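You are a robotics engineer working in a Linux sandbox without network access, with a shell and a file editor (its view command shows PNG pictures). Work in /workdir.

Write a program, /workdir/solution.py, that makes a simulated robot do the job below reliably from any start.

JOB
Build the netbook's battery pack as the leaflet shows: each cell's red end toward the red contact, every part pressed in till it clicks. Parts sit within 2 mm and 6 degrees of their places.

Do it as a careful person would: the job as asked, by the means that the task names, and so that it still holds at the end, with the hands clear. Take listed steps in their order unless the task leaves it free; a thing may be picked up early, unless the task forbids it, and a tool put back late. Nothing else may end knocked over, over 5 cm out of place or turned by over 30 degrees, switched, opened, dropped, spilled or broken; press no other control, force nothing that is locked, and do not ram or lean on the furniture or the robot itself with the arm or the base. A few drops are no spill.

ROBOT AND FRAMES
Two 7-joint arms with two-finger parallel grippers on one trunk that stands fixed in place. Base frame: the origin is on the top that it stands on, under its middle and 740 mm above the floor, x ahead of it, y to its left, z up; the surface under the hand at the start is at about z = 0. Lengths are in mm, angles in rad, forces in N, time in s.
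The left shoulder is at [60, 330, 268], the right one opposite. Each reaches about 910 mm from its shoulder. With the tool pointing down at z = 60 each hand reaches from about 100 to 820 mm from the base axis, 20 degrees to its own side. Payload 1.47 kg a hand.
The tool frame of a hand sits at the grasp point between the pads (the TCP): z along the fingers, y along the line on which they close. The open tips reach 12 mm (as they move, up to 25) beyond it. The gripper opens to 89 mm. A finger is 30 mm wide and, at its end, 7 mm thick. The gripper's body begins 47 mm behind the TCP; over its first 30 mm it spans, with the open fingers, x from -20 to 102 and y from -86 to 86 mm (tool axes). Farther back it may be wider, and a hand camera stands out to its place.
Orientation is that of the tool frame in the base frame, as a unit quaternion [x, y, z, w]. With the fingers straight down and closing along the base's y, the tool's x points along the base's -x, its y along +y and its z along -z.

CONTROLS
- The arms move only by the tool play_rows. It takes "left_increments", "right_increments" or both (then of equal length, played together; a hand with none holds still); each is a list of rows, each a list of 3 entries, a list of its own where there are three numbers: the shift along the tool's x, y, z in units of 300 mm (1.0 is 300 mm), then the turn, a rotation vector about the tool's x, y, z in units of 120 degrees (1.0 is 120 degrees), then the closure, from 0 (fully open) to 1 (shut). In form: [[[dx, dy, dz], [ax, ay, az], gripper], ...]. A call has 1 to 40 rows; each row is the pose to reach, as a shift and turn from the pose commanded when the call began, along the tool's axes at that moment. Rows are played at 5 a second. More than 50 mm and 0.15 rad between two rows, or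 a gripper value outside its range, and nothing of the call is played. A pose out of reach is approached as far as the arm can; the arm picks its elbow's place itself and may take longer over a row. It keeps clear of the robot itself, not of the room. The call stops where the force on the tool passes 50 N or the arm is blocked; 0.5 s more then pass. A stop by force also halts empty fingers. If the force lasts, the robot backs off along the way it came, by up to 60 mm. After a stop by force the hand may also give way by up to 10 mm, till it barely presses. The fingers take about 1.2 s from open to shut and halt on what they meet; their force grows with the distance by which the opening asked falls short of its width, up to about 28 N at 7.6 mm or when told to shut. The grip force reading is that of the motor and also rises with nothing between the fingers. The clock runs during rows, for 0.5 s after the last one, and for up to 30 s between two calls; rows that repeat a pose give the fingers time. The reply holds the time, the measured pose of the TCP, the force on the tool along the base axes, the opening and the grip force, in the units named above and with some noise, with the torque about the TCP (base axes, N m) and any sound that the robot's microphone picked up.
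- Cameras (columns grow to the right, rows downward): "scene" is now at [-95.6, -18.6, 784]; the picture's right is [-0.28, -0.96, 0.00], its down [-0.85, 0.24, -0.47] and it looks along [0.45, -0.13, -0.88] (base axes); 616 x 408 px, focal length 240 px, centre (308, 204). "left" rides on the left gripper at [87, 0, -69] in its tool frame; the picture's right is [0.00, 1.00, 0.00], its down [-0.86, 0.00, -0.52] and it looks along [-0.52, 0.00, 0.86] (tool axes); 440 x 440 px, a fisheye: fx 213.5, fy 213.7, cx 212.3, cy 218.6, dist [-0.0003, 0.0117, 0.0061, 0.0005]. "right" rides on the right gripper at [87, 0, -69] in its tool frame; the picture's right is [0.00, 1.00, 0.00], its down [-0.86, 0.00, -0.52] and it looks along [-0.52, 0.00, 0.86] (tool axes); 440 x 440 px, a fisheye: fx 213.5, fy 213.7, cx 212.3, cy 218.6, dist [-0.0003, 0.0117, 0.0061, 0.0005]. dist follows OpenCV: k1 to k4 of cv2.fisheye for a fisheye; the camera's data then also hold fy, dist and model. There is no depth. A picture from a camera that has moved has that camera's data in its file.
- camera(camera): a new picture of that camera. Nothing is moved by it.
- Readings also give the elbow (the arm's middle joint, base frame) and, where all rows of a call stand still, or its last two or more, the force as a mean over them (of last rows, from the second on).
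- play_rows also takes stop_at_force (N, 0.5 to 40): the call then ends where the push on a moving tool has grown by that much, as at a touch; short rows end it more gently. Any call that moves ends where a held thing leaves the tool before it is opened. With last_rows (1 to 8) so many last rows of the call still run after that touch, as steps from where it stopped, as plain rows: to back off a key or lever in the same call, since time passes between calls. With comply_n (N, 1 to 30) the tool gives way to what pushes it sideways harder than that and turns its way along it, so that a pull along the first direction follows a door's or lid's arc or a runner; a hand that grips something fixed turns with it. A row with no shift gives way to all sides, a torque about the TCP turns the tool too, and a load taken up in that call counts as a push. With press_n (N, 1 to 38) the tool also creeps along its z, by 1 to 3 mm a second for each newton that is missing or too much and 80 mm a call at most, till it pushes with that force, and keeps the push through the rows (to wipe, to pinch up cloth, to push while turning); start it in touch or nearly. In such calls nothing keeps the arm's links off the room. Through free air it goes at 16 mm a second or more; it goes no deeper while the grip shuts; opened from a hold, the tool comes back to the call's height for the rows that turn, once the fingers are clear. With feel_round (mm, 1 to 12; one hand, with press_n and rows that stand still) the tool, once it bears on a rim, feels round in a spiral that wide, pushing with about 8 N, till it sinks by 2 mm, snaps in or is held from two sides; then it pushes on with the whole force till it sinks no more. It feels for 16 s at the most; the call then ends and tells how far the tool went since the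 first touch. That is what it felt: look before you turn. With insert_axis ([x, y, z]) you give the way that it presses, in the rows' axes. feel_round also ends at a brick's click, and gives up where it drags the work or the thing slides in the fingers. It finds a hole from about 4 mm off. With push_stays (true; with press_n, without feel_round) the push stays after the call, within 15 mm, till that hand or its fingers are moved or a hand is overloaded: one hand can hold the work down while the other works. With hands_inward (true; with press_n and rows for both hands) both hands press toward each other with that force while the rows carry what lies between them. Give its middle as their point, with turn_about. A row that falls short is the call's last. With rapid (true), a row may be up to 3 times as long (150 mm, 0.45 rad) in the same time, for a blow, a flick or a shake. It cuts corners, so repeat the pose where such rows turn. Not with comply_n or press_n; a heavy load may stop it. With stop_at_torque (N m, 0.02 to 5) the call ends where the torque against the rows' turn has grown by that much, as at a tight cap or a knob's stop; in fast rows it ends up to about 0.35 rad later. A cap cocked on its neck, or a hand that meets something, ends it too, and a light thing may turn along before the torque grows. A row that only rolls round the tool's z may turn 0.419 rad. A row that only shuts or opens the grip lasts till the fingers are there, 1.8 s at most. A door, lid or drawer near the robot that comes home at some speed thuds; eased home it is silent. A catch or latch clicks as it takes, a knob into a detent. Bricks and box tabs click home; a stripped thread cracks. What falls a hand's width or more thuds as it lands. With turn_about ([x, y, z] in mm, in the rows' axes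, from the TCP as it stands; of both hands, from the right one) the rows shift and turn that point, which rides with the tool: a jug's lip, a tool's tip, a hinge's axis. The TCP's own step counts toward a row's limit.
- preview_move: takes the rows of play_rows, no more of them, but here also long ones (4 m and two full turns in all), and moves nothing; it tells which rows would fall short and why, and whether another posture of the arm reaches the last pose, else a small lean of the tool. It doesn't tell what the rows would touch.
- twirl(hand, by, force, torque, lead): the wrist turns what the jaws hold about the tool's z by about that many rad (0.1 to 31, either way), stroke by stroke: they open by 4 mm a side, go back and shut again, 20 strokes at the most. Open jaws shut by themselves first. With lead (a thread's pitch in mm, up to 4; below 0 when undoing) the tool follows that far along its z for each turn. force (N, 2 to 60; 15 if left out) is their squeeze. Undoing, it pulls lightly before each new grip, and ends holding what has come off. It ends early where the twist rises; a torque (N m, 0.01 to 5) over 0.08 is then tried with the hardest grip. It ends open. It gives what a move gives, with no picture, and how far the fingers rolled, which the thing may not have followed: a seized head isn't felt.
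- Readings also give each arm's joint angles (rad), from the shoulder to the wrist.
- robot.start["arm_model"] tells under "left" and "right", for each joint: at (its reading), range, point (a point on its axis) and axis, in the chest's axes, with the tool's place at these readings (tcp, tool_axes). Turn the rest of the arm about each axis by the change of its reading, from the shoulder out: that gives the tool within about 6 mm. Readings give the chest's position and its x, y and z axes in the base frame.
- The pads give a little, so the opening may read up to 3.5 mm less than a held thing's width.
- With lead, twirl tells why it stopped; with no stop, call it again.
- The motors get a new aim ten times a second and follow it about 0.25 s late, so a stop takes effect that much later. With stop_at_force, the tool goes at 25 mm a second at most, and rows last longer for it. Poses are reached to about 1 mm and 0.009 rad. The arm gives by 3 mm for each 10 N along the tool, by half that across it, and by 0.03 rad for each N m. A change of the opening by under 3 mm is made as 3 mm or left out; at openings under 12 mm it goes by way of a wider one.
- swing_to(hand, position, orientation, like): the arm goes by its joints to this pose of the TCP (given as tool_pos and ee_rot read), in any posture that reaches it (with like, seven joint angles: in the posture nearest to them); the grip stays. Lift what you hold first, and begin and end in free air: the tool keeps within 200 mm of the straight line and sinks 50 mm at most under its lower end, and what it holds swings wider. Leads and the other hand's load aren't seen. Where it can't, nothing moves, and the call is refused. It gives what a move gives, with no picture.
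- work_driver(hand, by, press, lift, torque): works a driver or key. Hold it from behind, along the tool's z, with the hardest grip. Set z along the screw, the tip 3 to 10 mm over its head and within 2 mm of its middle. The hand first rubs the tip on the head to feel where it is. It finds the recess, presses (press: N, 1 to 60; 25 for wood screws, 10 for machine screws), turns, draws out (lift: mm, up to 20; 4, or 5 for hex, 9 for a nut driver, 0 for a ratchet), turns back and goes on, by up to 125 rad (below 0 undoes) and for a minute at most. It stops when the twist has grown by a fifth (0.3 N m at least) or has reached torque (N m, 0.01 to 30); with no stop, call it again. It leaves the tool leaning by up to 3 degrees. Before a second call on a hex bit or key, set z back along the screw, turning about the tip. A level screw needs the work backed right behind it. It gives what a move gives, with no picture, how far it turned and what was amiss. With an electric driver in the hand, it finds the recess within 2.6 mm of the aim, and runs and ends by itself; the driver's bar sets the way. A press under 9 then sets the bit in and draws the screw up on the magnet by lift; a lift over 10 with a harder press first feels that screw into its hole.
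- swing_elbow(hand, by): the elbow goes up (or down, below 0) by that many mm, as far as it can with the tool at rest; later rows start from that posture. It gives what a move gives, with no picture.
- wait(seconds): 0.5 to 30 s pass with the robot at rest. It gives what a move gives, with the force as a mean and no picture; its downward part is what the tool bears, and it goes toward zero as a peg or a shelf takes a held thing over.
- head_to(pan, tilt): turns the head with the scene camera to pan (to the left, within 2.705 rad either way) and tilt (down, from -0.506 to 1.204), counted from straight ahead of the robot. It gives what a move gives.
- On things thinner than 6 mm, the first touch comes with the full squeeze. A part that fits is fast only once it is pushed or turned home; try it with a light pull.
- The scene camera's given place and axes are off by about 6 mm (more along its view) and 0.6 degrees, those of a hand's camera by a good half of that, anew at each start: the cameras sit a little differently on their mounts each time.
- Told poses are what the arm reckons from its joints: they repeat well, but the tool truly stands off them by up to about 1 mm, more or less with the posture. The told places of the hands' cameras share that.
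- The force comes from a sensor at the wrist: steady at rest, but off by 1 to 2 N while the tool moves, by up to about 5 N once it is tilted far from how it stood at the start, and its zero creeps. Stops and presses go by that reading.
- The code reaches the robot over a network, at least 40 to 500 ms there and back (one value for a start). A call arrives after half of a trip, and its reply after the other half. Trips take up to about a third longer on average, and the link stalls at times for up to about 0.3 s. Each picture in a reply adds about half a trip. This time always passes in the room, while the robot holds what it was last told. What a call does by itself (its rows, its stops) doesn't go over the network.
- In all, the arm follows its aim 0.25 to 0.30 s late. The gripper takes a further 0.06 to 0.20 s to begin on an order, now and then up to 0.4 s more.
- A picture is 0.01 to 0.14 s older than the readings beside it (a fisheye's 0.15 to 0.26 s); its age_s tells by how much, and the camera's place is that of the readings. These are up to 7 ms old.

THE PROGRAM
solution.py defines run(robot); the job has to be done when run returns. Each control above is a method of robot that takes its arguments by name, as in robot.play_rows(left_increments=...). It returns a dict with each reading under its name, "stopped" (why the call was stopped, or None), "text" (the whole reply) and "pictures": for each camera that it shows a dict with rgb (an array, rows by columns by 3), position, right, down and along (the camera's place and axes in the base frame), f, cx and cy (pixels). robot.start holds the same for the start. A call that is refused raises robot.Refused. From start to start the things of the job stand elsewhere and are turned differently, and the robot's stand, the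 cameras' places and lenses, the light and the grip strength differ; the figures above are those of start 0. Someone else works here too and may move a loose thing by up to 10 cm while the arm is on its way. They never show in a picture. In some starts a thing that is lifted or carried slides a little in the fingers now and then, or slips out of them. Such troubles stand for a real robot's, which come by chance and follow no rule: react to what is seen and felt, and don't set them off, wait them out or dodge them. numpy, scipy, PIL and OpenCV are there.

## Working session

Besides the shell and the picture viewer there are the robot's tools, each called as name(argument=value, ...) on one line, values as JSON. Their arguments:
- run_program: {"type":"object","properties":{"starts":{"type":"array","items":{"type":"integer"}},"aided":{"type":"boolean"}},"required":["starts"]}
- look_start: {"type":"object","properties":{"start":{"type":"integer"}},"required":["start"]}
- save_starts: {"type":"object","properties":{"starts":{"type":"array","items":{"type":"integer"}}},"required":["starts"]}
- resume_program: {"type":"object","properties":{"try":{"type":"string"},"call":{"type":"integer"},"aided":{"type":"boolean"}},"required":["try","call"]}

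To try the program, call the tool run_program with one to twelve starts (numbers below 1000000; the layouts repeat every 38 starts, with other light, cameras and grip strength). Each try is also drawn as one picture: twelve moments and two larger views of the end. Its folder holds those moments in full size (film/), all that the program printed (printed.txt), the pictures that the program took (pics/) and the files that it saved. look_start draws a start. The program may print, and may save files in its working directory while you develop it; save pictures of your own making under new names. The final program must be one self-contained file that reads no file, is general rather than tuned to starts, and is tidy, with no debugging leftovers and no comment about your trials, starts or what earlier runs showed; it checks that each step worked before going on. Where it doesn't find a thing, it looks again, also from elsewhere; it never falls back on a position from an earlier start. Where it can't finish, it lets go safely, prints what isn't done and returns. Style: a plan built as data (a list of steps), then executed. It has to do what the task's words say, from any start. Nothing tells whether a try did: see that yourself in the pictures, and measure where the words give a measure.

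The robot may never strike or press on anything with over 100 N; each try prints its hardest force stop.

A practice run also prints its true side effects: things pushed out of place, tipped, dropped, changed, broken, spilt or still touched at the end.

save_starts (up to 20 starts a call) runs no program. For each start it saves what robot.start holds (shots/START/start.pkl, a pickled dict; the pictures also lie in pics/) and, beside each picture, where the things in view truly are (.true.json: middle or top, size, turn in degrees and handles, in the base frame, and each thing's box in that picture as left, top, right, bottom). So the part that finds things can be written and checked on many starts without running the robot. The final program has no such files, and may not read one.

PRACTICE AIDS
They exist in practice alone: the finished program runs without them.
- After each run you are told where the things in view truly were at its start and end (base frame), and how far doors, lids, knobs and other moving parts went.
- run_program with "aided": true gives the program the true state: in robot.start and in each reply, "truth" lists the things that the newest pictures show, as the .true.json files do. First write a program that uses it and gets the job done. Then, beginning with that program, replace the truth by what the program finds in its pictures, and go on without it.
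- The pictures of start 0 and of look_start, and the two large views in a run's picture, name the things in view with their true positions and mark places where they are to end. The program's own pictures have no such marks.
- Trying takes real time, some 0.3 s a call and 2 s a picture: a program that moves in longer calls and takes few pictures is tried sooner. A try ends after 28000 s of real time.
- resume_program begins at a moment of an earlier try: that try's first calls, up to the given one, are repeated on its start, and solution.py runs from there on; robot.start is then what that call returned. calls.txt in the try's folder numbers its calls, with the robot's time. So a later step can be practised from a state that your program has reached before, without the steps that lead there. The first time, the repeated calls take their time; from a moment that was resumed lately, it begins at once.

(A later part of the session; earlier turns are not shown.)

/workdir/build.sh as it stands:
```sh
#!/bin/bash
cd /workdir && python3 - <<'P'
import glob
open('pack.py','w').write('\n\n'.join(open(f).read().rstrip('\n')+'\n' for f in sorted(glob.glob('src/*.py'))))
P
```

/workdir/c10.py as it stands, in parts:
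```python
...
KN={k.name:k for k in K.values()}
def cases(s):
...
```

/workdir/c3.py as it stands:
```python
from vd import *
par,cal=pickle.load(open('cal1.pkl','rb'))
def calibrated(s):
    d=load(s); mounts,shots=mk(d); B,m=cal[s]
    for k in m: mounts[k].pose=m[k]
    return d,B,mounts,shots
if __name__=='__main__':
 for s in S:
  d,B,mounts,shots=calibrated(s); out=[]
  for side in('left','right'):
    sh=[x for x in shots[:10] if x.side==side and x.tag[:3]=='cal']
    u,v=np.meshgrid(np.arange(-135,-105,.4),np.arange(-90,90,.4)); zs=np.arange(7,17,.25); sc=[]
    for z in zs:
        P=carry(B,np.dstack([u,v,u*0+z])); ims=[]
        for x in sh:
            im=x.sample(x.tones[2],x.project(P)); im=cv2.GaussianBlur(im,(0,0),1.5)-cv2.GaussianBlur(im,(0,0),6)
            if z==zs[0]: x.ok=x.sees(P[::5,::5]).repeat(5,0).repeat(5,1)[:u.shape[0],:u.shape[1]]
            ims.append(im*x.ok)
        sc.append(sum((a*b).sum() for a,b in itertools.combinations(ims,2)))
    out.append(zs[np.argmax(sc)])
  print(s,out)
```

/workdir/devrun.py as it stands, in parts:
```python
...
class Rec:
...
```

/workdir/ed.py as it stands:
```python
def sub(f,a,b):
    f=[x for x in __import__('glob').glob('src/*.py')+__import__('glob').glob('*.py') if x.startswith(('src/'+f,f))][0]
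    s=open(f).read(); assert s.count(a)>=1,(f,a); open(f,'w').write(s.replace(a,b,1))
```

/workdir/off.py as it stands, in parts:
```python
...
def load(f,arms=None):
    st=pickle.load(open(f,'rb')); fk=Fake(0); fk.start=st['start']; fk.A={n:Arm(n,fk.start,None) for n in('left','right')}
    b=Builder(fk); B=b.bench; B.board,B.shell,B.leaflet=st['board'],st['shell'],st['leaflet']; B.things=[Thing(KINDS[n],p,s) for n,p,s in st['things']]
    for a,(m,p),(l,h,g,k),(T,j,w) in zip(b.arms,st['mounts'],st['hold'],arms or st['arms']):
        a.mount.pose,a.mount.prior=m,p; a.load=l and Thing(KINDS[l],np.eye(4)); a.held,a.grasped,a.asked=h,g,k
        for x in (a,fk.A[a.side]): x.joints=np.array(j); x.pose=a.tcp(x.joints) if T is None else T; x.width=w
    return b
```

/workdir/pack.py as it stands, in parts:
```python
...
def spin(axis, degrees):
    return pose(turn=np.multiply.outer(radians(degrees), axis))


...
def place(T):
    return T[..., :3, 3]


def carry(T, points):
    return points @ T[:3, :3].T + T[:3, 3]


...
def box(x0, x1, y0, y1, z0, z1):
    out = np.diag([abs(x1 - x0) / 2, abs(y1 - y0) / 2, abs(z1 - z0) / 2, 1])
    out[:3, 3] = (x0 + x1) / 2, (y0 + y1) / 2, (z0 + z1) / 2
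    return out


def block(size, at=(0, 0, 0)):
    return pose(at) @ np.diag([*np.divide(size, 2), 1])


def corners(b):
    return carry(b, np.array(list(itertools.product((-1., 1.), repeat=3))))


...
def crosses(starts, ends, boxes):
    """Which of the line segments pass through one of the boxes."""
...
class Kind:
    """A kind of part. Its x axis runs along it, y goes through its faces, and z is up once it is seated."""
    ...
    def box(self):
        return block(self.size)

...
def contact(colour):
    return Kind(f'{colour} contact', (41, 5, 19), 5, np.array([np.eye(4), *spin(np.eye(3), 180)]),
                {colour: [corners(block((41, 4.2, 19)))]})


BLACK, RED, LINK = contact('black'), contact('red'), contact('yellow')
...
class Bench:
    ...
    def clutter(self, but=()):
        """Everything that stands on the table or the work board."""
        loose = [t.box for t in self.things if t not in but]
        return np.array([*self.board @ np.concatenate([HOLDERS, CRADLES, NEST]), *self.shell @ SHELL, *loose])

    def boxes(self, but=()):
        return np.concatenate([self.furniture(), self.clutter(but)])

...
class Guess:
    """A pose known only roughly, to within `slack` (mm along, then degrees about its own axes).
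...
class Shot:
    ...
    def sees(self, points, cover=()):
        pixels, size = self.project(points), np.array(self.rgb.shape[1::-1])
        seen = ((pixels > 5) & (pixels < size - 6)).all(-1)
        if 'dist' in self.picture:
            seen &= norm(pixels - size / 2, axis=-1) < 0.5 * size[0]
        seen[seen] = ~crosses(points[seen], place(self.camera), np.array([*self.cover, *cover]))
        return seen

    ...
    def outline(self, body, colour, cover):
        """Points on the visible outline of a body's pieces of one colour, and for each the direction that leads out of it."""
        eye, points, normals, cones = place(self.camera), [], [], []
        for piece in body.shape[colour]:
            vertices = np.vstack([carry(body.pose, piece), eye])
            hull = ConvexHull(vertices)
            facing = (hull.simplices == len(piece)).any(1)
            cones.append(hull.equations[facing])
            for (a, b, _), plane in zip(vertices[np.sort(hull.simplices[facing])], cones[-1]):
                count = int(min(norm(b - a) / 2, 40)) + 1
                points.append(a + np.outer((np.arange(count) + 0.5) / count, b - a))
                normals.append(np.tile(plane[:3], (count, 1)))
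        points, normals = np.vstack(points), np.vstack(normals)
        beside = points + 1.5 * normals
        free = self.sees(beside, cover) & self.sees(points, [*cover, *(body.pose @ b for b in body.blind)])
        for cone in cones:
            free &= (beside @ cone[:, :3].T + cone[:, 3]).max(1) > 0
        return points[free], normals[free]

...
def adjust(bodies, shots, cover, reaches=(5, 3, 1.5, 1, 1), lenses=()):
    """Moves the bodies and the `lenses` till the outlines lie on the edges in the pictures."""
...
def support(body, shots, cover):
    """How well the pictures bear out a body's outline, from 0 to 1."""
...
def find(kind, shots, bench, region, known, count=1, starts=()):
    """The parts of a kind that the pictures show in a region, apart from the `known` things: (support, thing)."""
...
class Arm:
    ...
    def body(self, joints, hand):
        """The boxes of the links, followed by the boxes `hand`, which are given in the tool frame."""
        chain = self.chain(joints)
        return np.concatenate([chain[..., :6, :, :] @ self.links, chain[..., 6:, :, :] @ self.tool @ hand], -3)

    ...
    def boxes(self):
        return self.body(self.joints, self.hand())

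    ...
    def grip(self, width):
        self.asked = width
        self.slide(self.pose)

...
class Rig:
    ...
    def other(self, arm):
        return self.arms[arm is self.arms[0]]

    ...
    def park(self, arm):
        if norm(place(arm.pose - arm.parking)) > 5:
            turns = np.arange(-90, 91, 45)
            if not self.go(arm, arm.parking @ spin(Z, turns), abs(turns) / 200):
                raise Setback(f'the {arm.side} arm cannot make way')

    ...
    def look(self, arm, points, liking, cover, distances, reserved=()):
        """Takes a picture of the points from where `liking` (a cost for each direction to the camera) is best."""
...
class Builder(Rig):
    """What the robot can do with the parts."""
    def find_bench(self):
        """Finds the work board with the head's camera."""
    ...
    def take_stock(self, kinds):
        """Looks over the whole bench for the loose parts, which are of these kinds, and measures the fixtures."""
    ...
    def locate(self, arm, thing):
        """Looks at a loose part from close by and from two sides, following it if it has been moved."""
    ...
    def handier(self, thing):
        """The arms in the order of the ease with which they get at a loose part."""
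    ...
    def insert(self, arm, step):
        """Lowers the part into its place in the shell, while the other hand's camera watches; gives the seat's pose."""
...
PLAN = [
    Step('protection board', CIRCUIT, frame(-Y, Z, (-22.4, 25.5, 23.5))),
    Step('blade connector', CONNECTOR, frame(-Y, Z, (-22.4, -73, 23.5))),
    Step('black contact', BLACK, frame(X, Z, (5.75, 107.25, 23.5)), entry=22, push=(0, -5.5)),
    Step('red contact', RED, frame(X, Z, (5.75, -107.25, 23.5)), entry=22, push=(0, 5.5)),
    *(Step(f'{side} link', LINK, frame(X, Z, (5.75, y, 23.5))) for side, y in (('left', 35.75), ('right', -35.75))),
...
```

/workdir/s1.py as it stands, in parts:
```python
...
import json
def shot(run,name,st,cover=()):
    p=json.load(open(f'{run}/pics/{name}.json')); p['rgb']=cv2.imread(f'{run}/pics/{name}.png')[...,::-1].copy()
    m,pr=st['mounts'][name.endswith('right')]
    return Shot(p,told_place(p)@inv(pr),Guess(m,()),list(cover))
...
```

View /tmp/a.png

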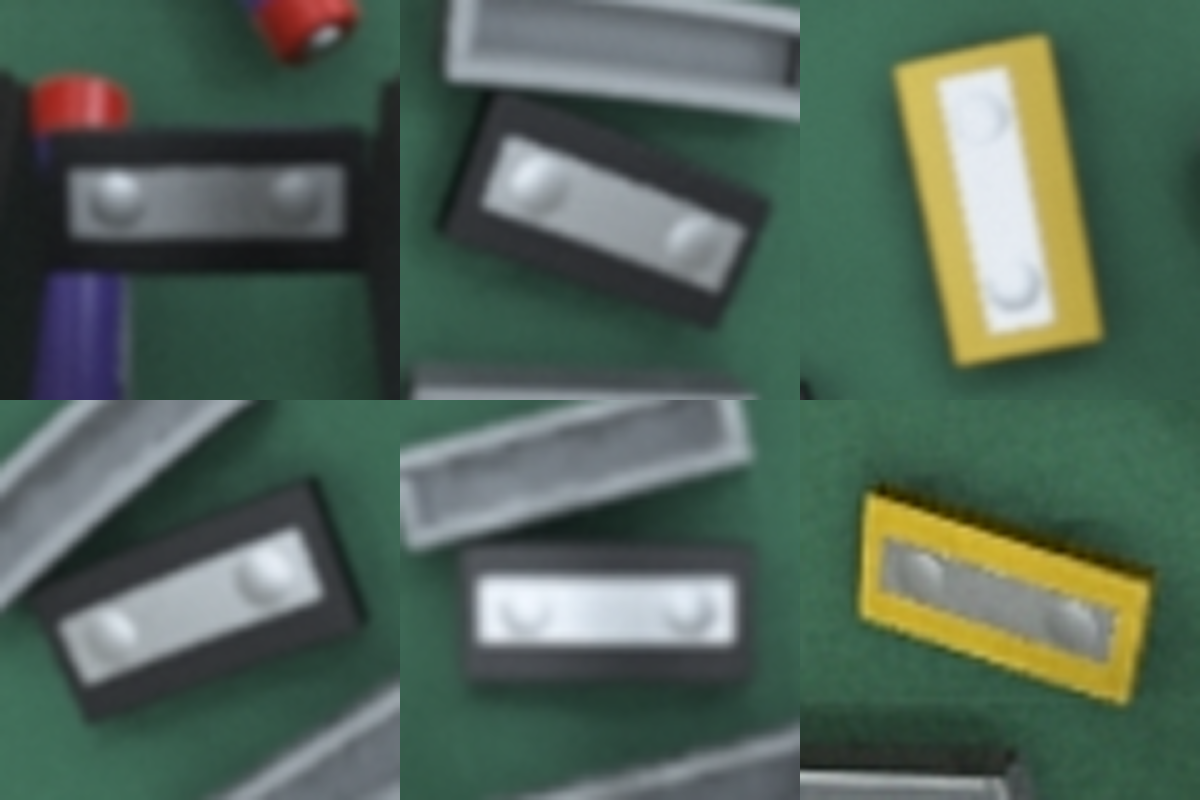

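```bash
cd /workdir && sed -i 's/def shot(run,name,st,cover=()):/def shot(run,name,st,cover=(box(-2,-1,-2,-1,-900,-899),)):/' s1.py; export OMP_NUM_THREADS=1 OPENBLAS_NUM_THREADS=1; python3 s1.py
```

```text
[[ -0.97  -0.01   0.26 414.98]
 [  0.26  -0.     0.97 147.3 ]
 [ -0.01   1.     0.    15.36]
 [  0.     0.     0.     1.  ]]
[-62.04 117.7  -16.36]
strip [ 0.24  0.   -0.2 ]
[0.04, 0.03, 0.44, 0.18]
[ 58.3  119.13 -17.47]
strip [-0.06  0.   -0.21]
[-0.07, -0.03, 0.14, 0.17]
[ -0.05 166.89 -11.78]
strip [-0.06  0.   -0.86]
[0.0, 0.02, 0.2, 0.71]
```

View /tmp/a.png

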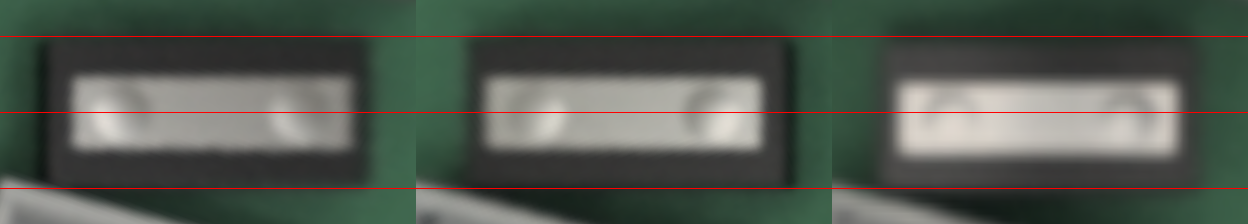

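```bash
cd /workdir && cat c10.py | head -40
```

```text
from c3 import *
import sys,time
K={'battery lid':LID,'lithium cell':CELL,'blade connector':CONNECTOR,'link contact':LINK,'red contact':RED,'black contact':BLACK,'protection board':CIRCUIT}
KN={k.name:k for k in K.values()}
def cases(s):
    d,B,mounts,shots=calibrated(s); bench=Bench(); bench.board=B; bench.shell=B@NEST_MIDDLE
    bench.things=[Thing(KN[n],p) for n,p in pickle.load(open(f'/tmp/found{s}.pkl','rb'))]
    G={}
    for x in [x for x in shots if "|" in x.tag]: G.setdefault(x.tag.rsplit('|',1)[0],[]).append(x)
    for tag,sh in G.items():
        name,c=tag.split('|'); c=np.array(eval(c)); kind=K[name]
        me=min([t for t in bench.things if t.kind is kind],key=lambda t:norm(place(t.pose)-c))
        yield bench,kind,me,c,sh,[t for t in d['truth'] if t['centre']==list(c)][0]
if __name__=='__main__':
  out=[]
  for s in S:
    line=''
    for bench,kind,me,c,sh,tr in cases(s):
        known=[t for t in bench.things if t is not me]
        f=find(kind,sh,bench,(c[0]-25,c[0]+25,c[1]-25,c[1]+25),known)
        if not f: line+=f' {kind.name[:4]} none'; continue
        sc,t=f[0]; e=place(t.pose)-c; tilt=np.degrees(np.arccos(abs(t.pose[2,2])))
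        de=min(abs(tilt-tr['tilt']),abs(180-tilt-tr['tilt'])) if kind.thin else 0
        line+=f" {kind.name[:4]} {sc*100:.0f}"+(f"/{np.round(e,1)}" if norm(e)>1.5 else '')+(f" t{de:.0f}" if de>3 else '')
        out.append((s,kind.name,t.pose,c,sc))
    print(s,line,flush=True)
  pickle.dump(out,open('/tmp/close.pkl','wb'))
```

```bash
cd /workdir && cat > s2.py <<'E'
from c10 import *
res=[]
for s in S:
    for bench,kind,me,c,sh,tr in cases(s):
        if kind not in(BLACK,RED,LINK): continue
        known=[t for t in bench.things if t is not me]
        f=find(kind,sh,bench,(c[0]-25,c[0]+25,c[1]-25,c[1]+25),known)
        if not f: continue
        T=f[0][1].pose; cover=bench.clutter([me]); res.append((s,kind.name,T,sh,cover,tr))
for r in res:
    for x in r[3]: x.maps={}
pickle.dump(res,open('/tmp/contacts.pkl','wb'))
E
ls /tmp/found2.pkl; export OMP_NUM_THREADS=1 OPENBLAS_NUM_THREADS=1; time python3 s2.py; cat > s3.py <<'E'
from vd import *
res=pickle.load(open('/tmp/contacts.pkl','rb')); KN={k.name:k for k in(BLACK,RED,LINK)}
for s,name,T,sh,cover,tr in res:
    kind=KN[name]; o=[]
    for x in sh:
        eye=carry(inv(T),place(x.camera)); up=np.sign(eye[1])
        g=Guess(T,(2,2,2,.01,2,.01),kind.shape); adjust([g],[x],cover,(2,1,1))
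        m=Guess(g.pose,(2,.01,2,.01,.01,.01),{'grey':[corners(box(-17.5,17.5,up*2.1,up*2.15,-4.5,4.5))]}); adjust([m],[x],cover,(2,1,1))
        e=carry(inv(g.pose),place(m.pose)); o.append(f'{e[2]:5.2f} (x{e[0]:5.2f} s{support(m,[x],cover):.2f} lean{np.degrees(np.arctan2(eye[2],abs(eye[1]))):4.0f})')
    print(s,name[:3],tr['tilt'],*o)
E
python3 s3.py
```

```text
/tmp/found2.pklTraceback (most recent call last):
  File "/workdir/s2.py", line 3, in <module>
    for s in S:
             ^
NameError: name 'S' is not defined

real	0m0.327s
user	0m0.296s
sys	0m0.028s
Traceback (most recent call last):
  File "/workdir/s3.py", line 2, in <module>
    res=pickle.load(open('/tmp/contacts.pkl','rb')); KN={k.name:k for k in(BLACK,RED,LINK)}
                    ~~~~^^^^^^^^^^^^^^^^^^^^^^^^^^
FileNotFoundError: [Errno 2] No such file or directory: '/tmp/contacts.pkl'
```

```bash
cd /workdir && cat c3.py | head -30; sed -i 's/^for s in S:/for s in [7,8,10,12,19,24,32,35,37,2,13]:/' s2.py;  export OMP_NUM_THREADS=1 OPENBLAS_NUM_THREADS=1; time python3 s2.py && python3 s3.py
```

```text
from vd import *
par,cal=pickle.load(open('cal1.pkl','rb'))
def calibrated(s):
    d=load(s); mounts,shots=mk(d); B,m=cal[s]
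    for k in m: mounts[k].pose=m[k]
    return d,B,mounts,shots
if __name__=='__main__':
 for s in S:
  d,B,mounts,shots=calibrated(s); out=[]
  for side in('left','right'):
    sh=[x for x in shots[:10] if x.side==side and x.tag[:3]=='cal']
    u,v=np.meshgrid(np.arange(-135,-105,.4),np.arange(-90,90,.4)); zs=np.arange(7,17,.25); sc=[]
    for z in zs:
        P=carry(B,np.dstack([u,v,u*0+z])); ims=[]
        for x in sh:
            im=x.sample(x.tones[2],x.project(P)); im=cv2.GaussianBlur(im,(0,0),1.5)-cv2.GaussianBlur(im,(0,0),6)
            if z==zs[0]: x.ok=x.sees(P[::5,::5]).repeat(5,0).repeat(5,1)[:u.shape[0],:u.shape[1]]
            ims.append(im*x.ok)
        sc.append(sum((a*b).sum() for a,b in itertools.combinations(ims,2)))
    out.append(zs[np.argmax(sc)])
  print(s,out)Traceback (most recent call last):
  File "/workdir/s2.py", line 4, in <module>
    for bench,kind,me,c,sh,tr in cases(s):
                                 ~~~~~^^^
  File "/workdir/c10.py", line 6, in cases
    d,B,mounts,shots=calibrated(s); bench=Bench(); bench.board=B; bench.shell=B@NEST_MIDDLE
                     ~~~~~~~~~~^^^
  File "/workdir/c3.py", line 4, in calibrated
    d=load(s); mounts,shots=mk(d); B,m=cal[s]
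      ^^^^
NameError: name 'load' is not defined. Did you mean: 'float'?

real	0m0.345s
user	0m0.309s
sys	0m0.036s
```

```bash
cd /workdir && sed -i 's/^from vd import \*/from vd import *\nS=[7,8,10,12,19,24,32,35,37,2,13]\ndef load(s): return pickle.load(open(glob.glob(f"\/workdir\/runs\/01[45]_start{s}\/data.pkl")[0],"rb"))/' c3.py;  export OMP_NUM_THREADS=1 OPENBLAS_NUM_THREADS=1; time python3 s2.py && python3 s3.py
```

```text
Traceback (most recent call last):
  File "/workdir/s2.py", line 7, in <module>
    f=find(kind,sh,bench,(c[0]-25,c[0]+25,c[1]-25,c[1]+25),known)
  File "/workdir/pack.py", line 490, in find
    tall = np.array([*bench.furniture()[2:], *bench.shell @ SHELL, *(t.box for t in known)])
                      ~~~~~~~~~~~~~~~^^
  File "/workdir/pack.py", line 227, in furniture
    return np.array([*self.board @ ROOM, *self.leaflet @ LEAFLET, *POLE])
                                          ~~~~~~~~~~~~~^~~~~~~~~
ValueError: matmul: Input operand 0 does not have enough dimensions (has 0, gufunc core with signature (n?,k),(k,m?)->(n?,m?) requires 1)

real	0m0.631s
user	0m0.544s
sys	0m0.079s
```

```bash
cd /workdir && sed -i 's/bench.shell=B@NEST_MIDDLE$/bench.shell=B@NEST_MIDDLE; bench.leaflet=B@pose((170,0,0))/' c10.py;  export OMP_NUM_THREADS=1 OPENBLAS_NUM_THREADS=1; time python3 s2.py && python3 s3.py
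```

```text
7 red 90  0.36 (x-0.12 s0.87 lean -20)  0.02 (x 0.03 s0.86 lean  27)
7 yel 90  0.26 (x 0.19 s0.76 lean  29)  0.33 (x 0.04 s0.72 lean   7)
7 bla 90  0.08 (x 0.22 s0.81 lean  -3)  0.06 (x 0.24 s0.72 lean  31)
8 red 90 -0.13 (x 0.01 s0.84 lean -14) -0.46 (x-0.07 s0.85 lean  34)
8 yel 64 -0.15 (x-0.15 s0.41 lean -15)  0.67 (x 0.18 s0.47 lean -44)
8 yel 90  0.34 (x 0.15 s0.62 lean -10)  0.27 (x 0.36 s0.68 lean  30)
8 bla 90  0.06 (x-0.09 s0.73 lean  30)  0.44 (x 0.15 s0.65 lean -19)
10 yel 180  0.01 (x 0.00 s0.00 lean  61) -0.00 (x-0.03 s0.09 lean  78)
10 red 90 -0.23 (x-0.24 s0.88 lean -23) -0.45 (x-0.25 s0.73 lean  28)
10 bla 90 -0.23 (x-0.16 s0.59 lean -15) -0.14 (x 0.31 s0.82 lean -21)
10 yel 90  0.11 (x 0.25 s0.74 lean   7)  0.37 (x-0.25 s0.78 lean -20)
12 red 90  0.08 (x-0.21 s0.81 lean  15)  0.16 (x 0.20 s0.67 lean -27)
12 yel 90 -0.37 (x-0.37 s0.78 lean  25) -0.32 (x-0.03 s0.63 lean   3)
12 bla 90  0.19 (x-0.10 s0.85 lean -22)  0.05 (x-0.18 s0.81 lean  27)
12 yel 0 -0.55 (x-0.42 s0.11 lean  87) -0.23 (x 0.18 s0.10 lean  87)
19 red 103 -0.58 (x-0.08 s0.43 lean   4) -0.47 (x 0.25 s0.46 lean   4)
19 yel 90  0.42 (x 0.15 s0.77 lean -13)  0.20 (x 0.23 s0.76 lean  23)
19 yel 90  0.40 (x 0.42 s0.75 lean -18)  0.17 (x-0.06 s0.77 lean  26)
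19 bla 90 -0.48 (x-0.33 s0.74 lean  28)  0.04 (x-0.14 s0.54 lean -21)
24 red 90  0.38 (x-0.22 s0.77 lean -12)  0.26 (x 0.10 s0.80 lean -28)
24 yel 90 -0.20 (x 0.02 s0.71 lean -26) -0.43 (x-0.21 s0.74 lean   8)
24 yel 90 -0.29 (x-0.26 s0.69 lean  -1) -0.41 (x-0.31 s0.74 lean  23)
24 bla 90  3.08 (x-0.05 s0.47 lean  54) -0.03 (x 0.08 s0.02 lean  83)
32 yel 90  0.18 (x-0.37 s0.75 lean -13)  0.09 (x 0.03 s0.77 lean  31)
32 red 90  0.15 (x-0.07 s0.82 lean -26)  0.10 (x-0.11 s0.82 lean  25)
32 bla 0  0.26 (x-0.03 s0.26 lean  56) -0.15 (x 0.02 s0.03 lean  81)
32 yel 90 -0.35 (x 0.25 s0.73 lean  26) -0.21 (x 0.49 s0.54 lean -29)
35 red 109 -0.37 (x-0.13 s0.73 lean  44)  0.37 (x 0.01 s0.40 lean  -5)
35 yel 86 -0.25 (x-0.91 s0.37 lean   6)  0.34 (x-0.07 s0.45 lean -44)
35 yel 90  0.27 (x 0.20 s0.68 lean -38)  0.28 (x 0.17 s0.73 lean  25)
35 bla 90  1.12 (x-0.56 s0.58 lean  44)  1.12 (x 1.27 s0.52 lean  36)
37 red 90  0.08 (x 0.20 s0.82 lean  22)  0.19 (x 0.24 s0.83 lean   0)
37 yel 90 -0.23 (x-0.20 s0.82 lean  20) -0.31 (x 0.08 s0.77 lean  16)
37 yel 90 -0.37 (x-0.38 s0.78 lean  21) -0.34 (x 0.11 s0.76 lean   2)
37 bla 90  0.10 (x 0.28 s0.71 lean  -1)  0.51 (x-0.15 s0.81 lean -35)
2 red 90 -0.46 (x 0.04 s0.81 lean  26) -0.50 (x-0.07 s0.81 lean  12)
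2 yel 90 -0.19 (x-0.11 s0.79 lean  28) -0.37 (x 0.09 s0.72 lean  -0)
2 bla 90  0.17 (x 0.27 s0.60 lean   9)  0.59 (x 0.15 s0.51 lean  45)
2 yel 90  0.30 (x-0.09 s0.81 lean -10)  0.17 (x-0.06 s0.76 lean  26)
13 red 98 -0.32 (x 0.05 s0.45 lean  23)  0.05 (x 0.09 s0.47 lean -42)
13 yel 62  0.91 (x-0.29 s0.27 lean -52) -0.15 (x-0.15 s0.76 lean  11)
13 bla 90  0.48 (x 0.33 s0.65 lean -26)  0.08 (x 0.22 s0.80 lean  25)
13 yel 90 -0.12 (x 0.29 s0.73 lean -20) -0.37 (x-0.32 s0.77 lean  23)
real	0m35.738s
user	0m34.109s
sys	0m1.528s
```

```bash
cd /workdir
python3 - <<'E'
from ed import sub
sub('20','''    return Kind(f'{colour} contact', (41, 5, 19), 5, np.array([np.eye(4), *spin(np.eye(3), 180)]),
                {colour: [corners(block((41, 4.2, 19)))]})''','''    strips = [corners(box(-17.5, 17.5, s * 2.1, s * 2.15, -4.5, 4.5)) for s in (1, -1)]
    return Kind(f'{colour} contact', (41, 5, 19), 5, spin(Z, [0, 180]),
                {colour: [corners(block((41, 4.2, 19)))], 'grey': strips}, [block((40, 3.8, 18), (0, 0, 0))])''')
sub('30','''        eye, points, normals, cones = place(self.camera), [], [], []
        for piece in body.shape[colour]:
            vertices = np.vstack([carry(body.pose, piece), eye])
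''','''        eye, points, normals, cones = place(self.camera), [np.zeros((0, 3))], [np.zeros((0, 3))], []
        blind = [body.pose @ b for b in body.blind]
        for piece in body.shape[colour]:
            vertices = np.vstack([carry(body.pose, piece), eye])
            if blind and crosses(vertices[:-1], eye, np.array(blind)).all():
                continue
''')
sub('30',"self.sees(points, [*cover, *(body.pose @ b for b in body.blind)])","self.sees(points, [*cover, *blind])")
E
./build.sh; cat > solution.py <<'E'
import sys,pickle; sys.path.insert(0,'/workdir')
import devrun, pack
from pack import *
def run(robot):
    b=Builder(devrun.Rec(robot)); b.find_bench(); b.take_stock([s.kind for s in PLAN]); out=[]; bench=b.bench
    for thing in [t for t in bench.things if t.kind in (BLACK,RED,LINK)]:
        try:
            arm=b.handier(thing)[0]; b.park(b.other(arm)); arm.grip(89)
            shots=b.locate(arm,thing); T=thing.pose
            if abs(T[2,1])<0.5: continue
            for lean,dist in ((0,(80,95,110)),(0.4,(80,95,110)),(-0.4,(80,95,110)),(0,(135,))):
                try: shots.append(b.look(arm,corners(thing.box),lambda way:30*abs(way@T[:3,2])+8*abs(way@T[:3,0]-lean),bench.boxes([thing]),dist))
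                except Setback as e: print(e)
            for s in shots: s.maps={}
            out.append((thing.kind.name,T,shots,bench.clutter([thing])))
        except Setback as e: print(e)
    pickle.dump([(n,T,[(s.picture,s.told,s.mount.pose,s.cover) for s in sh],c) for n,T,sh,c in out],open('strips.pkl','wb'))
E
```

```text
(no output)
```

run_program(starts=[40,41,42,43,44,46,49,51,57,73], aided=true)

```text
start 40: the program ran to its end; ended at 214 s after 129 calls; force stops 0; side effects: none; picture: runs/022_start40/film.png
truly, at the start (base frame, mm): black contact middle [416.0, 148.0, 15.0], turned -106.0 degrees; link contact middle [358.0, 137.0, 15.0], turned -21.0 degrees; link contact middle [417.0, 248.0, 15.0], turned -108.0 degrees; red contact middle [325.0, 293.0, 15.0], turned -157.0 degrees; lithium cell middle [424.0, -240.0, 26.0], turned -90.0 degrees; lithium cell middle [392.0, -313.0, 21.0], turned 118.0 degrees; lithium cell middle [349.0, -240.0, 26.0], turned -90.0 degrees; lithium cell middle [488.0, -394.0, 21.0], turned 151.0 degrees; lithium cell middle [175.0, -166.0, 9.0], turned -83.0 degrees; lithium cell middle [227.0, -402.0, 21.0], turned 9.0 degrees; protection board middle [440.0, 203.0, 15.0], turned 5.0 degrees; blade connector middle [264.0, -27.0, 15.0], turned -37.0 degrees; battery lid middle [440.0, -45.0, 19.0], turned -90.0 degrees; battery leaflet middle [605.0, -45.0, 133.0], turned -90.0 degrees; battery shell middle [330.0, -45.0, 23.0], turned -90.0 degrees; green work board middle [340.0, -45.0, 10.0], turned -90.0 degrees
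truly, at the end (base frame, mm): black contact middle [416.0, 148.0, 15.0], turned -106.0 degrees; link contact middle [358.0, 137.0, 15.0], turned -21.0 degrees; link contact middle [417.0, 248.0, 15.0], turned -108.0 degrees; red contact middle [325.0, 293.0, 15.0], turned -157.0 degrees; lithium cell middle [424.0, -240.0, 26.0], turned -90.0 degrees; lithium cell middle [392.0, -313.0, 21.0], turned 118.0 degrees; lithium cell middle [349.0, -240.0, 26.0], turned -90.0 degrees; lithium cell middle [488.0, -394.0, 21.0], turned 151.0 degrees; lithium cell middle [175.0, -166.0, 9.0], turned -83.0 degrees; lithium cell middle [227.0, -402.0, 21.0], turned 9.0 degrees; protection board middle [440.0, 203.0, 15.0], turned 5.0 degrees; blade connector middle [264.0, -27.0, 15.0], turned -37.0 degrees; battery lid middle [440.0, -45.0, 19.0], turned -90.0 degrees; battery shell middle [330.0, -45.0, 23.0], turned -90.0 degrees; green work board middle [340.0, -45.0, 10.0], turned -90.0 degrees; battery leaflet middle [605.0, -45.0, 133.0], turned -90.0 degrees

start 41: the program ran to its end; ended at 221 s after 128 calls; force stops 0; side effects: none; picture: runs/022_start41/film.png
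truly, at the start (base frame, mm): black contact middle [247.0, 58.0, 15.0], turned -81.0 degrees; link contact middle [239.0, 116.0, 15.0], turned -116.0 degrees; link contact middle [353.0, 301.0, 3.0], turned -103.0 degrees; red contact middle [299.0, 240.0, 15.0], turned 154.0 degrees; lithium cell middle [330.0, -267.0, 21.0], turned 81.0 degrees; lithium cell middle [471.0, -398.0, 9.0], turned 83.0 degrees; lithium cell middle [299.0, -290.0, 26.0], turned -90.0 degrees; lithium cell middle [333.0, -379.0, 21.0], turned -47.0 degrees; lithium cell middle [116.0, -153.0, 16.0], turned 1.0 degrees; lithium cell middle [183.0, -213.0, 21.0], turned 177.0 degrees; protection board middle [378.0, 206.0, 15.0], turned 14.0 degrees; blade connector middle [191.0, -5.0, 15.0], turned 43.0 degrees; battery lid middle [374.0, -76.0, 19.0], turned 88.0 degrees; battery leaflet middle [565.0, -83.0, 133.0], turned -91.0 degrees; battery shell middle [280.0, -95.0, 23.0], turned -90.0 degrees; green work board middle [290.0, -95.0, 10.0], turned -90.0 degrees
truly, at the end (base frame, mm): black contact middle [247.0, 58.0, 15.0], turned -81.0 degrees; link contact middle [239.0, 116.0, 15.0], turned -116.0 degrees; link contact middle [353.0, 301.0, 3.0], turned -103.0 degrees; red contact middle [299.0, 240.0, 15.0], turned 154.0 degrees; lithium cell middle [330.0, -267.0, 21.0], turned 81.0 degrees; lithium cell middle [471.0, -398.0, 9.0], turned 83.0 degrees; lithium cell middle [299.0, -290.0, 26.0], turned -90.0 degrees; lithium cell middle [333.0, -379.0, 21.0], turned -47.0 degrees; lithium cell middle [116.0, -153.0, 16.0], turned 1.0 degrees; lithium cell middle [183.0, -213.0, 21.0], turned 177.0 degrees; protection board middle [378.0, 206.0, 15.0], turned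 14.0 degrees; blade connector middle [191.0, -5.0, 15.0], turned 43.0 degrees; battery lid middle [374.0, -76.0, 19.0], turned 88.0 degrees; battery shell middle [280.0, -95.0, 23.0], turned -90.0 degrees; green work board middle [290.0, -95.0, 10.0], turned -90.0 degrees; battery leaflet middle [565.0, -83.0, 133.0], turned -91.0 degrees

start 42: the program ran to its end; ended at 246 s after 134 calls; force stops 0; side effects: none; picture: runs/022_start42/film.png
truly, at the start (base frame, mm): black contact middle [461.0, 106.0, 15.0], turned -76.0 degrees; link contact middle [470.0, 173.0, 15.0], turned -51.0 degrees; link contact middle [378.0, 234.0, 15.0], turned 130.0 degrees; red contact middle [304.0, 245.0, 15.0], turned -170.0 degrees; lithium cell middle [416.0, -202.0, 21.0], turned -4.0 degrees; lithium cell middle [313.0, -357.0, 21.0], turned 88.0 degrees; lithium cell middle [349.0, -240.0, 26.0], turned -90.0 degrees; lithium cell middle [411.0, -454.0, 9.0], turned -4.0 degrees; lithium cell middle [193.0, -180.0, 21.0], turned -109.0 degrees; lithium cell middle [208.0, -371.0, 21.0], turned 117.0 degrees; protection board middle [339.0, 331.0, 15.0], turned -8.0 degrees; blade connector middle [176.0, 95.0, 3.0], turned -95.0 degrees; battery lid middle [440.0, -45.0, 19.0], turned -90.0 degrees; battery shell middle [330.0, -45.0, 23.0], turned -90.0 degrees; green work board middle [340.0, -45.0, 10.0], turned -90.0 degrees; battery leaflet middle [615.0, -49.0, 133.0], turned -90.0 degrees
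truly, at the end (base frame, mm): black contact middle [461.0, 106.0, 15.0], turned -76.0 degrees; link contact middle [470.0, 173.0, 15.0], turned -51.0 degrees; link contact middle [378.0, 234.0, 15.0], turned 131.0 degrees; red contact middle [304.0, 245.0, 15.0], turned -170.0 degrees; lithium cell middle [416.0, -202.0, 21.0], turned -4.0 degrees; lithium cell middle [313.0, -357.0, 21.0], turned 88.0 degrees; lithium cell middle [349.0, -240.0, 26.0], turned -90.0 degrees; lithium cell middle [411.0, -454.0, 9.0], turned -4.0 degrees; lithium cell middle [193.0, -180.0, 21.0], turned -109.0 degrees; lithium cell middle [208.0, -371.0, 21.0], turned 117.0 degrees; protection board middle [339.0, 331.0, 15.0], turned -8.0 degrees; blade connector middle [176.0, 95.0, 3.0], turned -95.0 degrees; battery lid middle [400.0, -55.0, 19.0], turned -89.0 degrees; battery shell middle [330.0, -45.0, 23.0], turned -90.0 degrees; green work board middle [340.0, -45.0, 10.0], turned -90.0 degrees; battery leaflet middle [615.0, -49.0, 133.0], turned -90.0 degrees

start 43: the program ran to its end; ended at 210 s after 127 calls; force stops 0; side effects: none; picture: runs/022_start43/film.png
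truly, at the start (base frame, mm): black contact middle [389.0, 150.0, 15.0], turned 88.0 degrees; link contact middle [339.0, 130.0, 15.0], turned 167.0 degrees; link contact middle [353.0, 312.0, 15.0], turned 155.0 degrees; red contact middle [299.0, 294.0, 15.0], turned 4.0 degrees; lithium cell middle [434.0, -192.0, 21.0], turned 175.0 degrees; lithium cell middle [442.0, -420.0, 21.0], turned 18.0 degrees; lithium cell middle [349.0, -240.0, 26.0], turned -90.0 degrees; lithium cell middle [304.0, -471.0, 9.0], turned 122.0 degrees; lithium cell middle [223.0, -197.0, 21.0], turned 122.0 degrees; lithium cell middle [192.0, -350.0, 21.0], turned 17.0 degrees; protection board middle [474.0, 302.0, 15.0], turned -86.0 degrees; blade connector middle [264.0, 145.0, 15.0], turned -150.0 degrees; battery lid middle [440.0, -45.0, 19.0], turned -90.0 degrees; battery leaflet middle [610.0, -39.0, 133.0], turned -90.0 degrees; battery shell middle [330.0, -45.0, 23.0], turned -90.0 degrees; green work board middle [340.0, -45.0, 10.0], turned -90.0 degrees
truly, at the end (base frame, mm): black contact middle [389.0, 150.0, 15.0], turned 88.0 degrees; link contact middle [339.0, 130.0, 15.0], turned 167.0 degrees; link contact middle [353.0, 312.0, 15.0], turned 155.0 degrees; red contact middle [299.0, 294.0, 15.0], turned 4.0 degrees; lithium cell middle [434.0, -192.0, 21.0], turned 175.0 degrees; lithium cell middle [442.0, -420.0, 21.0], turned 18.0 degrees; lithium cell middle [349.0, -240.0, 26.0], turned -90.0 degrees; lithium cell middle [304.0, -471.0, 9.0], turned 122.0 degrees; lithium cell middle [223.0, -197.0, 21.0], turned 122.0 degrees; lithium cell middle [192.0, -350.0, 21.0], turned 17.0 degrees; protection board middle [474.0, 302.0, 15.0], turned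 -86.0 degrees; blade connector middle [264.0, 145.0, 15.0], turned -150.0 degrees; battery lid middle [440.0, -45.0, 19.0], turned -90.0 degrees; battery leaflet middle [610.0, -39.0, 133.0], turned -90.0 degrees; green work board middle [340.0, -45.0, 10.0], turned -90.0 degrees; battery shell middle [330.0, -45.0, 23.0], turned -90.0 degrees

start 44: the program ran to its end; ended at 265 s after 134 calls; force stops 0; side effects: none; picture: runs/022_start44/film.png
truly, at the start (base frame, mm): black contact middle [385.0, 155.0, 15.0], turned 71.0 degrees; link contact middle [361.0, 205.0, 15.0], turned -61.0 degrees; link contact middle [405.0, 302.0, 15.0], turned -107.0 degrees; red contact middle [357.0, 289.0, 15.0], turned -25.0 degrees; lithium cell middle [424.0, -190.0, 26.0], turned -90.0 degrees; lithium cell middle [472.0, -315.0, 21.0], turned -130.0 degrees; lithium cell middle [300.0, -168.0, 21.0], turned -51.0 degrees; lithium cell middle [342.0, -385.0, 18.0], turned 100.0 degrees; lithium cell middle [152.0, 11.0, 9.0], turned -14.0 degrees; lithium cell middle [212.0, -113.0, 21.0], turned -19.0 degrees; protection board middle [487.0, 378.0, 15.0], turned 112.0 degrees; blade connector middle [243.0, 107.0, 15.0], turned -142.0 degrees; battery lid middle [444.0, 21.0, 19.0], turned 93.0 degrees; battery leaflet middle [609.0, 50.0, 133.0], turned -88.0 degrees; battery shell middle [330.0, 5.0, 23.0], turned -90.0 degrees; green work board middle [340.0, 5.0, 10.0], turned -90.0 degrees
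truly, at the end (base frame, mm): black contact middle [385.0, 155.0, 15.0], turned 71.0 degrees; link contact middle [361.0, 205.0, 15.0], turned -61.0 degrees; link contact middle [405.0, 302.0, 15.0], turned -107.0 degrees; red contact middle [357.0, 289.0, 15.0], turned -25.0 degrees; lithium cell middle [424.0, -190.0, 26.0], turned -90.0 degrees; lithium cell middle [472.0, -315.0, 21.0], turned -130.0 degrees; lithium cell middle [300.0, -168.0, 21.0], turned -51.0 degrees; lithium cell middle [342.0, -385.0, 18.0], turned 100.0 degrees; lithium cell middle [152.0, 11.0, 9.0], turned -14.0 degrees; lithium cell middle [212.0, -113.0, 21.0], turned -19.0 degrees; protection board middle [487.0, 378.0, 15.0], turned 112.0 degrees; blade connector middle [243.0, 107.0, 15.0], turned -142.0 degrees; battery lid middle [444.0, 21.0, 19.0], turned 93.0 degrees; battery leaflet middle [609.0, 50.0, 133.0], turned -88.0 degrees; green work board middle [340.0, 5.0, 10.0], turned -90.0 degrees; battery shell middle [330.0, 5.0, 23.0], turned -90.0 degrees

start 46: the program ran to its end; ended at 246 s after 125 calls; force stops 0; side effects: none; picture: runs/022_start46/film.png
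truly, at the start (base frame, mm): black contact middle [322.0, 56.0, 15.0], turned -27.0 degrees; link contact middle [388.0, 101.0, 15.0], turned 73.0 degrees; link contact middle [496.0, 230.0, 11.0], turned 0.0 degrees; red contact middle [432.0, 272.0, 15.0], turned 97.0 degrees; lithium cell middle [466.0, -284.0, 21.0], turned -92.0 degrees; lithium cell middle [429.0, -438.0, 21.0], turned -149.0 degrees; lithium cell middle [349.0, -290.0, 26.0], turned -90.0 degrees; lithium cell middle [352.0, -456.0, 21.0], turned 79.0 degrees; lithium cell middle [221.0, -230.0, 21.0], turned 67.0 degrees; lithium cell middle [132.0, -65.0, 9.0], turned 35.0 degrees; protection board middle [348.0, 275.0, 15.0], turned -58.0 degrees; blade connector middle [185.0, 100.0, 12.0], turned -73.0 degrees; battery lid middle [440.0, -95.0, 19.0], turned -90.0 degrees; battery leaflet middle [605.0, -95.0, 133.0], turned -90.0 degrees; battery shell middle [330.0, -95.0, 23.0], turned -90.0 degrees; green work board middle [340.0, -95.0, 10.0], turned -90.0 degrees
truly, at the end (base frame, mm): black contact middle [322.0, 56.0, 15.0], turned -27.0 degrees; link contact middle [388.0, 101.0, 15.0], turned 73.0 degrees; link contact middle [496.0, 230.0, 11.0], turned 0.0 degrees; red contact middle [432.0, 272.0, 15.0], turned 97.0 degrees; lithium cell middle [466.0, -284.0, 21.0], turned -92.0 degrees; lithium cell middle [429.0, -438.0, 21.0], turned -149.0 degrees; lithium cell middle [349.0, -290.0, 26.0], turned -90.0 degrees; lithium cell middle [352.0, -456.0, 21.0], turned 79.0 degrees; lithium cell middle [221.0, -230.0, 21.0], turned 67.0 degrees; lithium cell middle [132.0, -65.0, 9.0], turned 35.0 degrees; protection board middle [348.0, 275.0, 15.0], turned -58.0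 degrees; blade connector middle [185.0, 100.0, 12.0], turned -73.0 degrees; battery lid middle [440.0, -95.0, 19.0], turned -90.0 degrees; battery shell middle [330.0, -95.0, 23.0], turned -90.0 degrees; green work board middle [340.0, -95.0, 10.0], turned -90.0 degrees; battery leaflet middle [605.0, -95.0, 133.0], turned -90.0 degrees

start 49: the program ran to its end; ended at 223 s after 127 calls; force stops 0; side effects: none; picture: runs/022_start49/film.png
truly, at the start (base frame, mm): black contact middle [488.0, 50.0, 15.0], turned 2.0 degrees; link contact middle [466.0, 169.0, 15.0], turned -118.0 degrees; link contact middle [361.0, 308.0, 15.0], turned 57.0 degrees; red contact middle [354.0, 356.0, 15.0], turned 146.0 degrees; lithium cell middle [424.0, -190.0, 26.0], turned -90.0 degrees; lithium cell middle [450.0, -340.0, 21.0], turned -88.0 degrees; lithium cell middle [349.0, -190.0, 26.0], turned -90.0 degrees; lithium cell middle [373.0, -344.0, 21.0], turned 87.0 degrees; lithium cell middle [171.0, -107.0, 16.0], turned -160.0 degrees; lithium cell middle [260.0, -235.0, 21.0], turned -40.0 degrees; protection board middle [495.0, 354.0, 14.0], turned 173.0 degrees; blade connector middle [244.0, 362.0, 15.0], turned -24.0 degrees; battery lid middle [440.0, 5.0, 19.0], turned -90.0 degrees; battery shell middle [330.0, 5.0, 23.0], turned -90.0 degrees; green work board middle [340.0, 5.0, 10.0], turned -90.0 degrees; battery leaflet middle [609.0, 2.0, 133.0], turned -91.0 degrees
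truly, at the end (base frame, mm): black contact middle [488.0, 50.0, 15.0], turned 2.0 degrees; link contact middle [466.0, 169.0, 15.0], turned -118.0 degrees; link contact middle [361.0, 308.0, 15.0], turned 57.0 degrees; red contact middle [354.0, 356.0, 15.0], turned 146.0 degrees; lithium cell middle [424.0, -190.0, 26.0], turned -90.0 degrees; lithium cell middle [450.0, -340.0, 21.0], turned -88.0 degrees; lithium cell middle [349.0, -190.0, 26.0], turned -90.0 degrees; lithium cell middle [373.0, -344.0, 21.0], turned 87.0 degrees; lithium cell middle [171.0, -107.0, 16.0], turned -160.0 degrees; lithium cell middle [260.0, -235.0, 21.0], turned -40.0 degrees; protection board middle [495.0, 354.0, 14.0], turned 173.0 degrees; blade connector middle [244.0, 362.0, 15.0], turned -24.0 degrees; battery lid middle [440.0, 5.0, 19.0], turned -90.0 degrees; green work board middle [340.0, 5.0, 10.0], turned -90.0 degrees; battery shell middle [330.0, 5.0, 23.0], turned -90.0 degrees; battery leaflet middle [609.0, 2.0, 133.0], turned -91.0 degrees

start 51: the program ran to its end; ended at 248 s after 134 calls; force stops 0; side effects: none; picture: runs/022_start51/film.png
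truly, at the start (base frame, mm): black contact middle [363.0, 19.0, 15.0], turned 18.0 degrees; link contact middle [472.0, 6.0, 15.0], turned -159.0 degrees; link contact middle [497.0, 171.0, 11.0], turned 0.0 degrees; red contact middle [441.0, 249.0, 10.0], turned 90.0 degrees; lithium cell middle [469.0, -314.0, 21.0], turned 52.0 degrees; lithium cell middle [399.0, -365.0, 21.0], turned 100.0 degrees; lithium cell middle [349.0, -340.0, 26.0], turned -90.0 degrees; lithium cell middle [481.0, -385.0, 21.0], turned -11.0 degrees; lithium cell middle [201.0, -322.0, 21.0], turned 161.0 degrees; lithium cell middle [207.0, -235.0, 21.0], turned 71.0 degrees; protection board middle [325.0, 100.0, 25.0], turned -90.0 degrees; blade connector middle [269.0, -72.0, 15.0], turned -70.0 degrees; battery lid middle [440.0, -145.0, 19.0], turned -90.0 degrees; battery leaflet middle [605.0, -145.0, 133.0], turned -90.0 degrees; battery shell middle [330.0, -145.0, 23.0], turned -90.0 degrees; green work board middle [340.0, -145.0, 10.0], turned -90.0 degrees
truly, at the end (base frame, mm): black contact middle [363.0, 19.0, 15.0], turned 18.0 degrees; link contact middle [472.0, 6.0, 15.0], turned -159.0 degrees; link contact middle [497.0, 171.0, 11.0], turned 0.0 degrees; red contact middle [441.0, 249.0, 10.0], turned 90.0 degrees; lithium cell middle [469.0, -314.0, 21.0], turned 52.0 degrees; lithium cell middle [399.0, -365.0, 21.0], turned 100.0 degrees; lithium cell middle [349.0, -340.0, 26.0], turned -90.0 degrees; lithium cell middle [481.0, -385.0, 21.0], turned -11.0 degrees; lithium cell middle [201.0, -322.0, 21.0], turned 161.0 degrees; lithium cell middle [207.0, -235.0, 21.0], turned 71.0 degrees; protection board middle [325.0, 100.0, 25.0], turned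 -90.0 degrees; blade connector middle [269.0, -72.0, 15.0], turned -70.0 degrees; battery lid middle [401.0, -194.0, 19.0], turned -90.0 degrees; battery shell middle [330.0, -145.0, 23.0], turned -90.0 degrees; green work board middle [340.0, -145.0, 10.0], turned -90.0 degrees; battery leaflet middle [605.0, -145.0, 133.0], turned -90.0 degrees

start 57: the program ran to its end; ended at 299 s after 155 calls; force stops 0; side effects: none; picture: runs/022_start57/film.png
truly, at the start (base frame, mm): black contact middle [384.0, 95.0, 15.0], turned 161.0 degrees; link contact middle [468.0, 223.0, 15.0], turned 42.0 degrees; link contact middle [486.0, 277.0, 15.0], turned 8.0 degrees; red contact middle [496.0, 364.0, 12.0], turned 0.0 degrees; lithium cell middle [465.0, -158.0, 21.0], turned 131.0 degrees; lithium cell middle [482.0, -369.0, 21.0], turned -42.0 degrees; lithium cell middle [319.0, -176.0, 21.0], turned 99.0 degrees; lithium cell middle [410.0, -225.0, 21.0], turned 152.0 degrees; lithium cell middle [223.0, -132.0, 21.0], turned 170.0 degrees; lithium cell middle [175.0, -261.0, 17.0], turned 172.0 degrees; protection board middle [300.0, 380.0, 15.0], turned -41.0 degrees; blade connector middle [215.0, 90.0, 15.0], turned 163.0 degrees; battery lid middle [440.0, 5.0, 19.0], turned -90.0 degrees; battery leaflet middle [605.0, 5.0, 133.0], turned -90.0 degrees; battery shell middle [330.0, 5.0, 23.0], turned -90.0 degrees; green work board middle [340.0, 5.0, 10.0], turned -90.0 degrees
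truly, at the end (base frame, mm): black contact middle [384.0, 95.0, 15.0], turned 161.0 degrees; link contact middle [458.0, 184.0, 15.0], turned 41.0 degrees; link contact middle [486.0, 277.0, 15.0], turned 8.0 degrees; red contact middle [496.0, 364.0, 12.0], turned 0.0 degrees; lithium cell middle [465.0, -158.0, 21.0], turned 131.0 degrees; lithium cell middle [482.0, -369.0, 21.0], turned -42.0 degrees; lithium cell middle [319.0, -176.0, 21.0], turned 99.0 degrees; lithium cell middle [410.0, -225.0, 21.0], turned 152.0 degrees; lithium cell middle [223.0, -132.0, 21.0], turned 170.0 degrees; lithium cell middle [175.0, -261.0, 17.0], turned 172.0 degrees; protection board middle [300.0, 380.0, 15.0], turned -41.0 degrees; blade connector middle [215.0, 90.0, 15.0], turned 163.0 degrees; battery lid middle [440.0, 5.0, 19.0], turned -90.0 degrees; green work board middle [340.0, 5.0, 10.0], turned -90.0 degrees; battery shell middle [330.0, 5.0, 23.0], turned -90.0 degrees; battery leaflet middle [605.0, 5.0, 133.0], turned -90.0 degrees

start 73: the program crashed; ended at 159 s after 94 calls; force stops 0; side effects: none; picture: runs/022_start73/film.png
truly, at the start (base frame, mm): black contact middle [291.0, 137.0, 15.0], turned 156.0 degrees; link contact middle [426.0, 139.0, 15.0], turned 17.0 degrees; link contact middle [448.0, 230.0, 12.0], turned 0.0 degrees; red contact middle [379.0, 344.0, 11.0], turned 90.0 degrees; lithium cell middle [374.0, -240.0, 26.0], turned -90.0 degrees; lithium cell middle [451.0, -394.0, 18.0], turned 174.0 degrees; lithium cell middle [266.0, -249.0, 21.0], turned 88.0 degrees; lithium cell middle [355.0, -441.0, 9.0], turned 6.0 degrees; lithium cell middle [144.0, -195.0, 21.0], turned 119.0 degrees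; lithium cell middle [45.0, -184.0, 9.0], turned -47.0 degrees; protection board middle [249.0, 301.0, 15.0], turned 57.0 degrees; blade connector middle [116.0, -16.0, 3.0], turned 95.0 degrees; battery lid middle [390.0, -45.0, 19.0], turned -90.0 degrees; battery leaflet middle [559.0, -34.0, 133.0], turned -91.0 degrees; battery shell middle [280.0, -45.0, 23.0], turned -90.0 degrees; green work board middle [290.0, -45.0, 10.0], turned -90.0 degrees
truly, at the end (base frame, mm): black contact middle [291.0, 137.0, 15.0], turned 156.0 degrees; link contact middle [426.0, 139.0, 15.0], turned 17.0 degrees; link contact middle [517.0, 253.0, 3.0], turned 82.0 degrees; red contact middle [379.0, 344.0, 11.0], turned 90.0 degrees; lithium cell middle [374.0, -240.0, 26.0], turned -90.0 degrees; lithium cell middle [451.0, -394.0, 18.0], turned 174.0 degrees; lithium cell middle [266.0, -249.0, 21.0], turned 88.0 degrees; lithium cell middle [355.0, -441.0, 9.0], turned 6.0 degrees; lithium cell middle [144.0, -195.0, 21.0], turned 119.0 degrees; lithium cell middle [45.0, -184.0, 9.0], turned -47.0 degrees; protection board middle [249.0, 301.0, 15.0], turned 57.0 degrees; blade connector middle [116.0, -16.0, 3.0], turned 95.0 degrees; battery lid middle [390.0, -45.0, 19.0], turned -90.0 degrees; battery leaflet middle [559.0, -34.0, 133.0], turned -91.0 degrees
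Traceback (most recent call last):
  File "solution.py", line 12, in run
    try: shots.append(b.look(arm,corners(thing.box),lambda way:30*abs(way@T[:3,2])+8*abs(way@T[:3,0]-lean),bench.boxes([thing]),dist))
                      ~~~~~~^^^^^^^^^^^^^^^^^^^^^^^^^^^^^^^^^^^^^^^^^^^^^^^^^^^^^^^^^^^^^^^^^^^^^^^^^^^^^^^^^^^^^^^^^^^^^^^^^^^^^^^^^
  File "/workdir/pack.py", line 941, in look
    return self.shoot(arm)
           ~~~~~~~~~~^^^^^
  File "/workdir/pack.py", line 923, in shoot
    return Shot(picture, arm.pose, arm.mount, cover)
  File "/workdir/pack.py", line 290, in __init__
    self.rgb = rgb * (MAT / np.median(mat, 0) if len(mat) > 1000 else 1).astype(np.float32)
                     ^^^^^^^^^^^^^^^^^^^^^^^^^^^^^^^^^^^^^^^^^^^^^^^^^^^^^^^^^^
AttributeError: 'int' object has no attribute 'astype'
```

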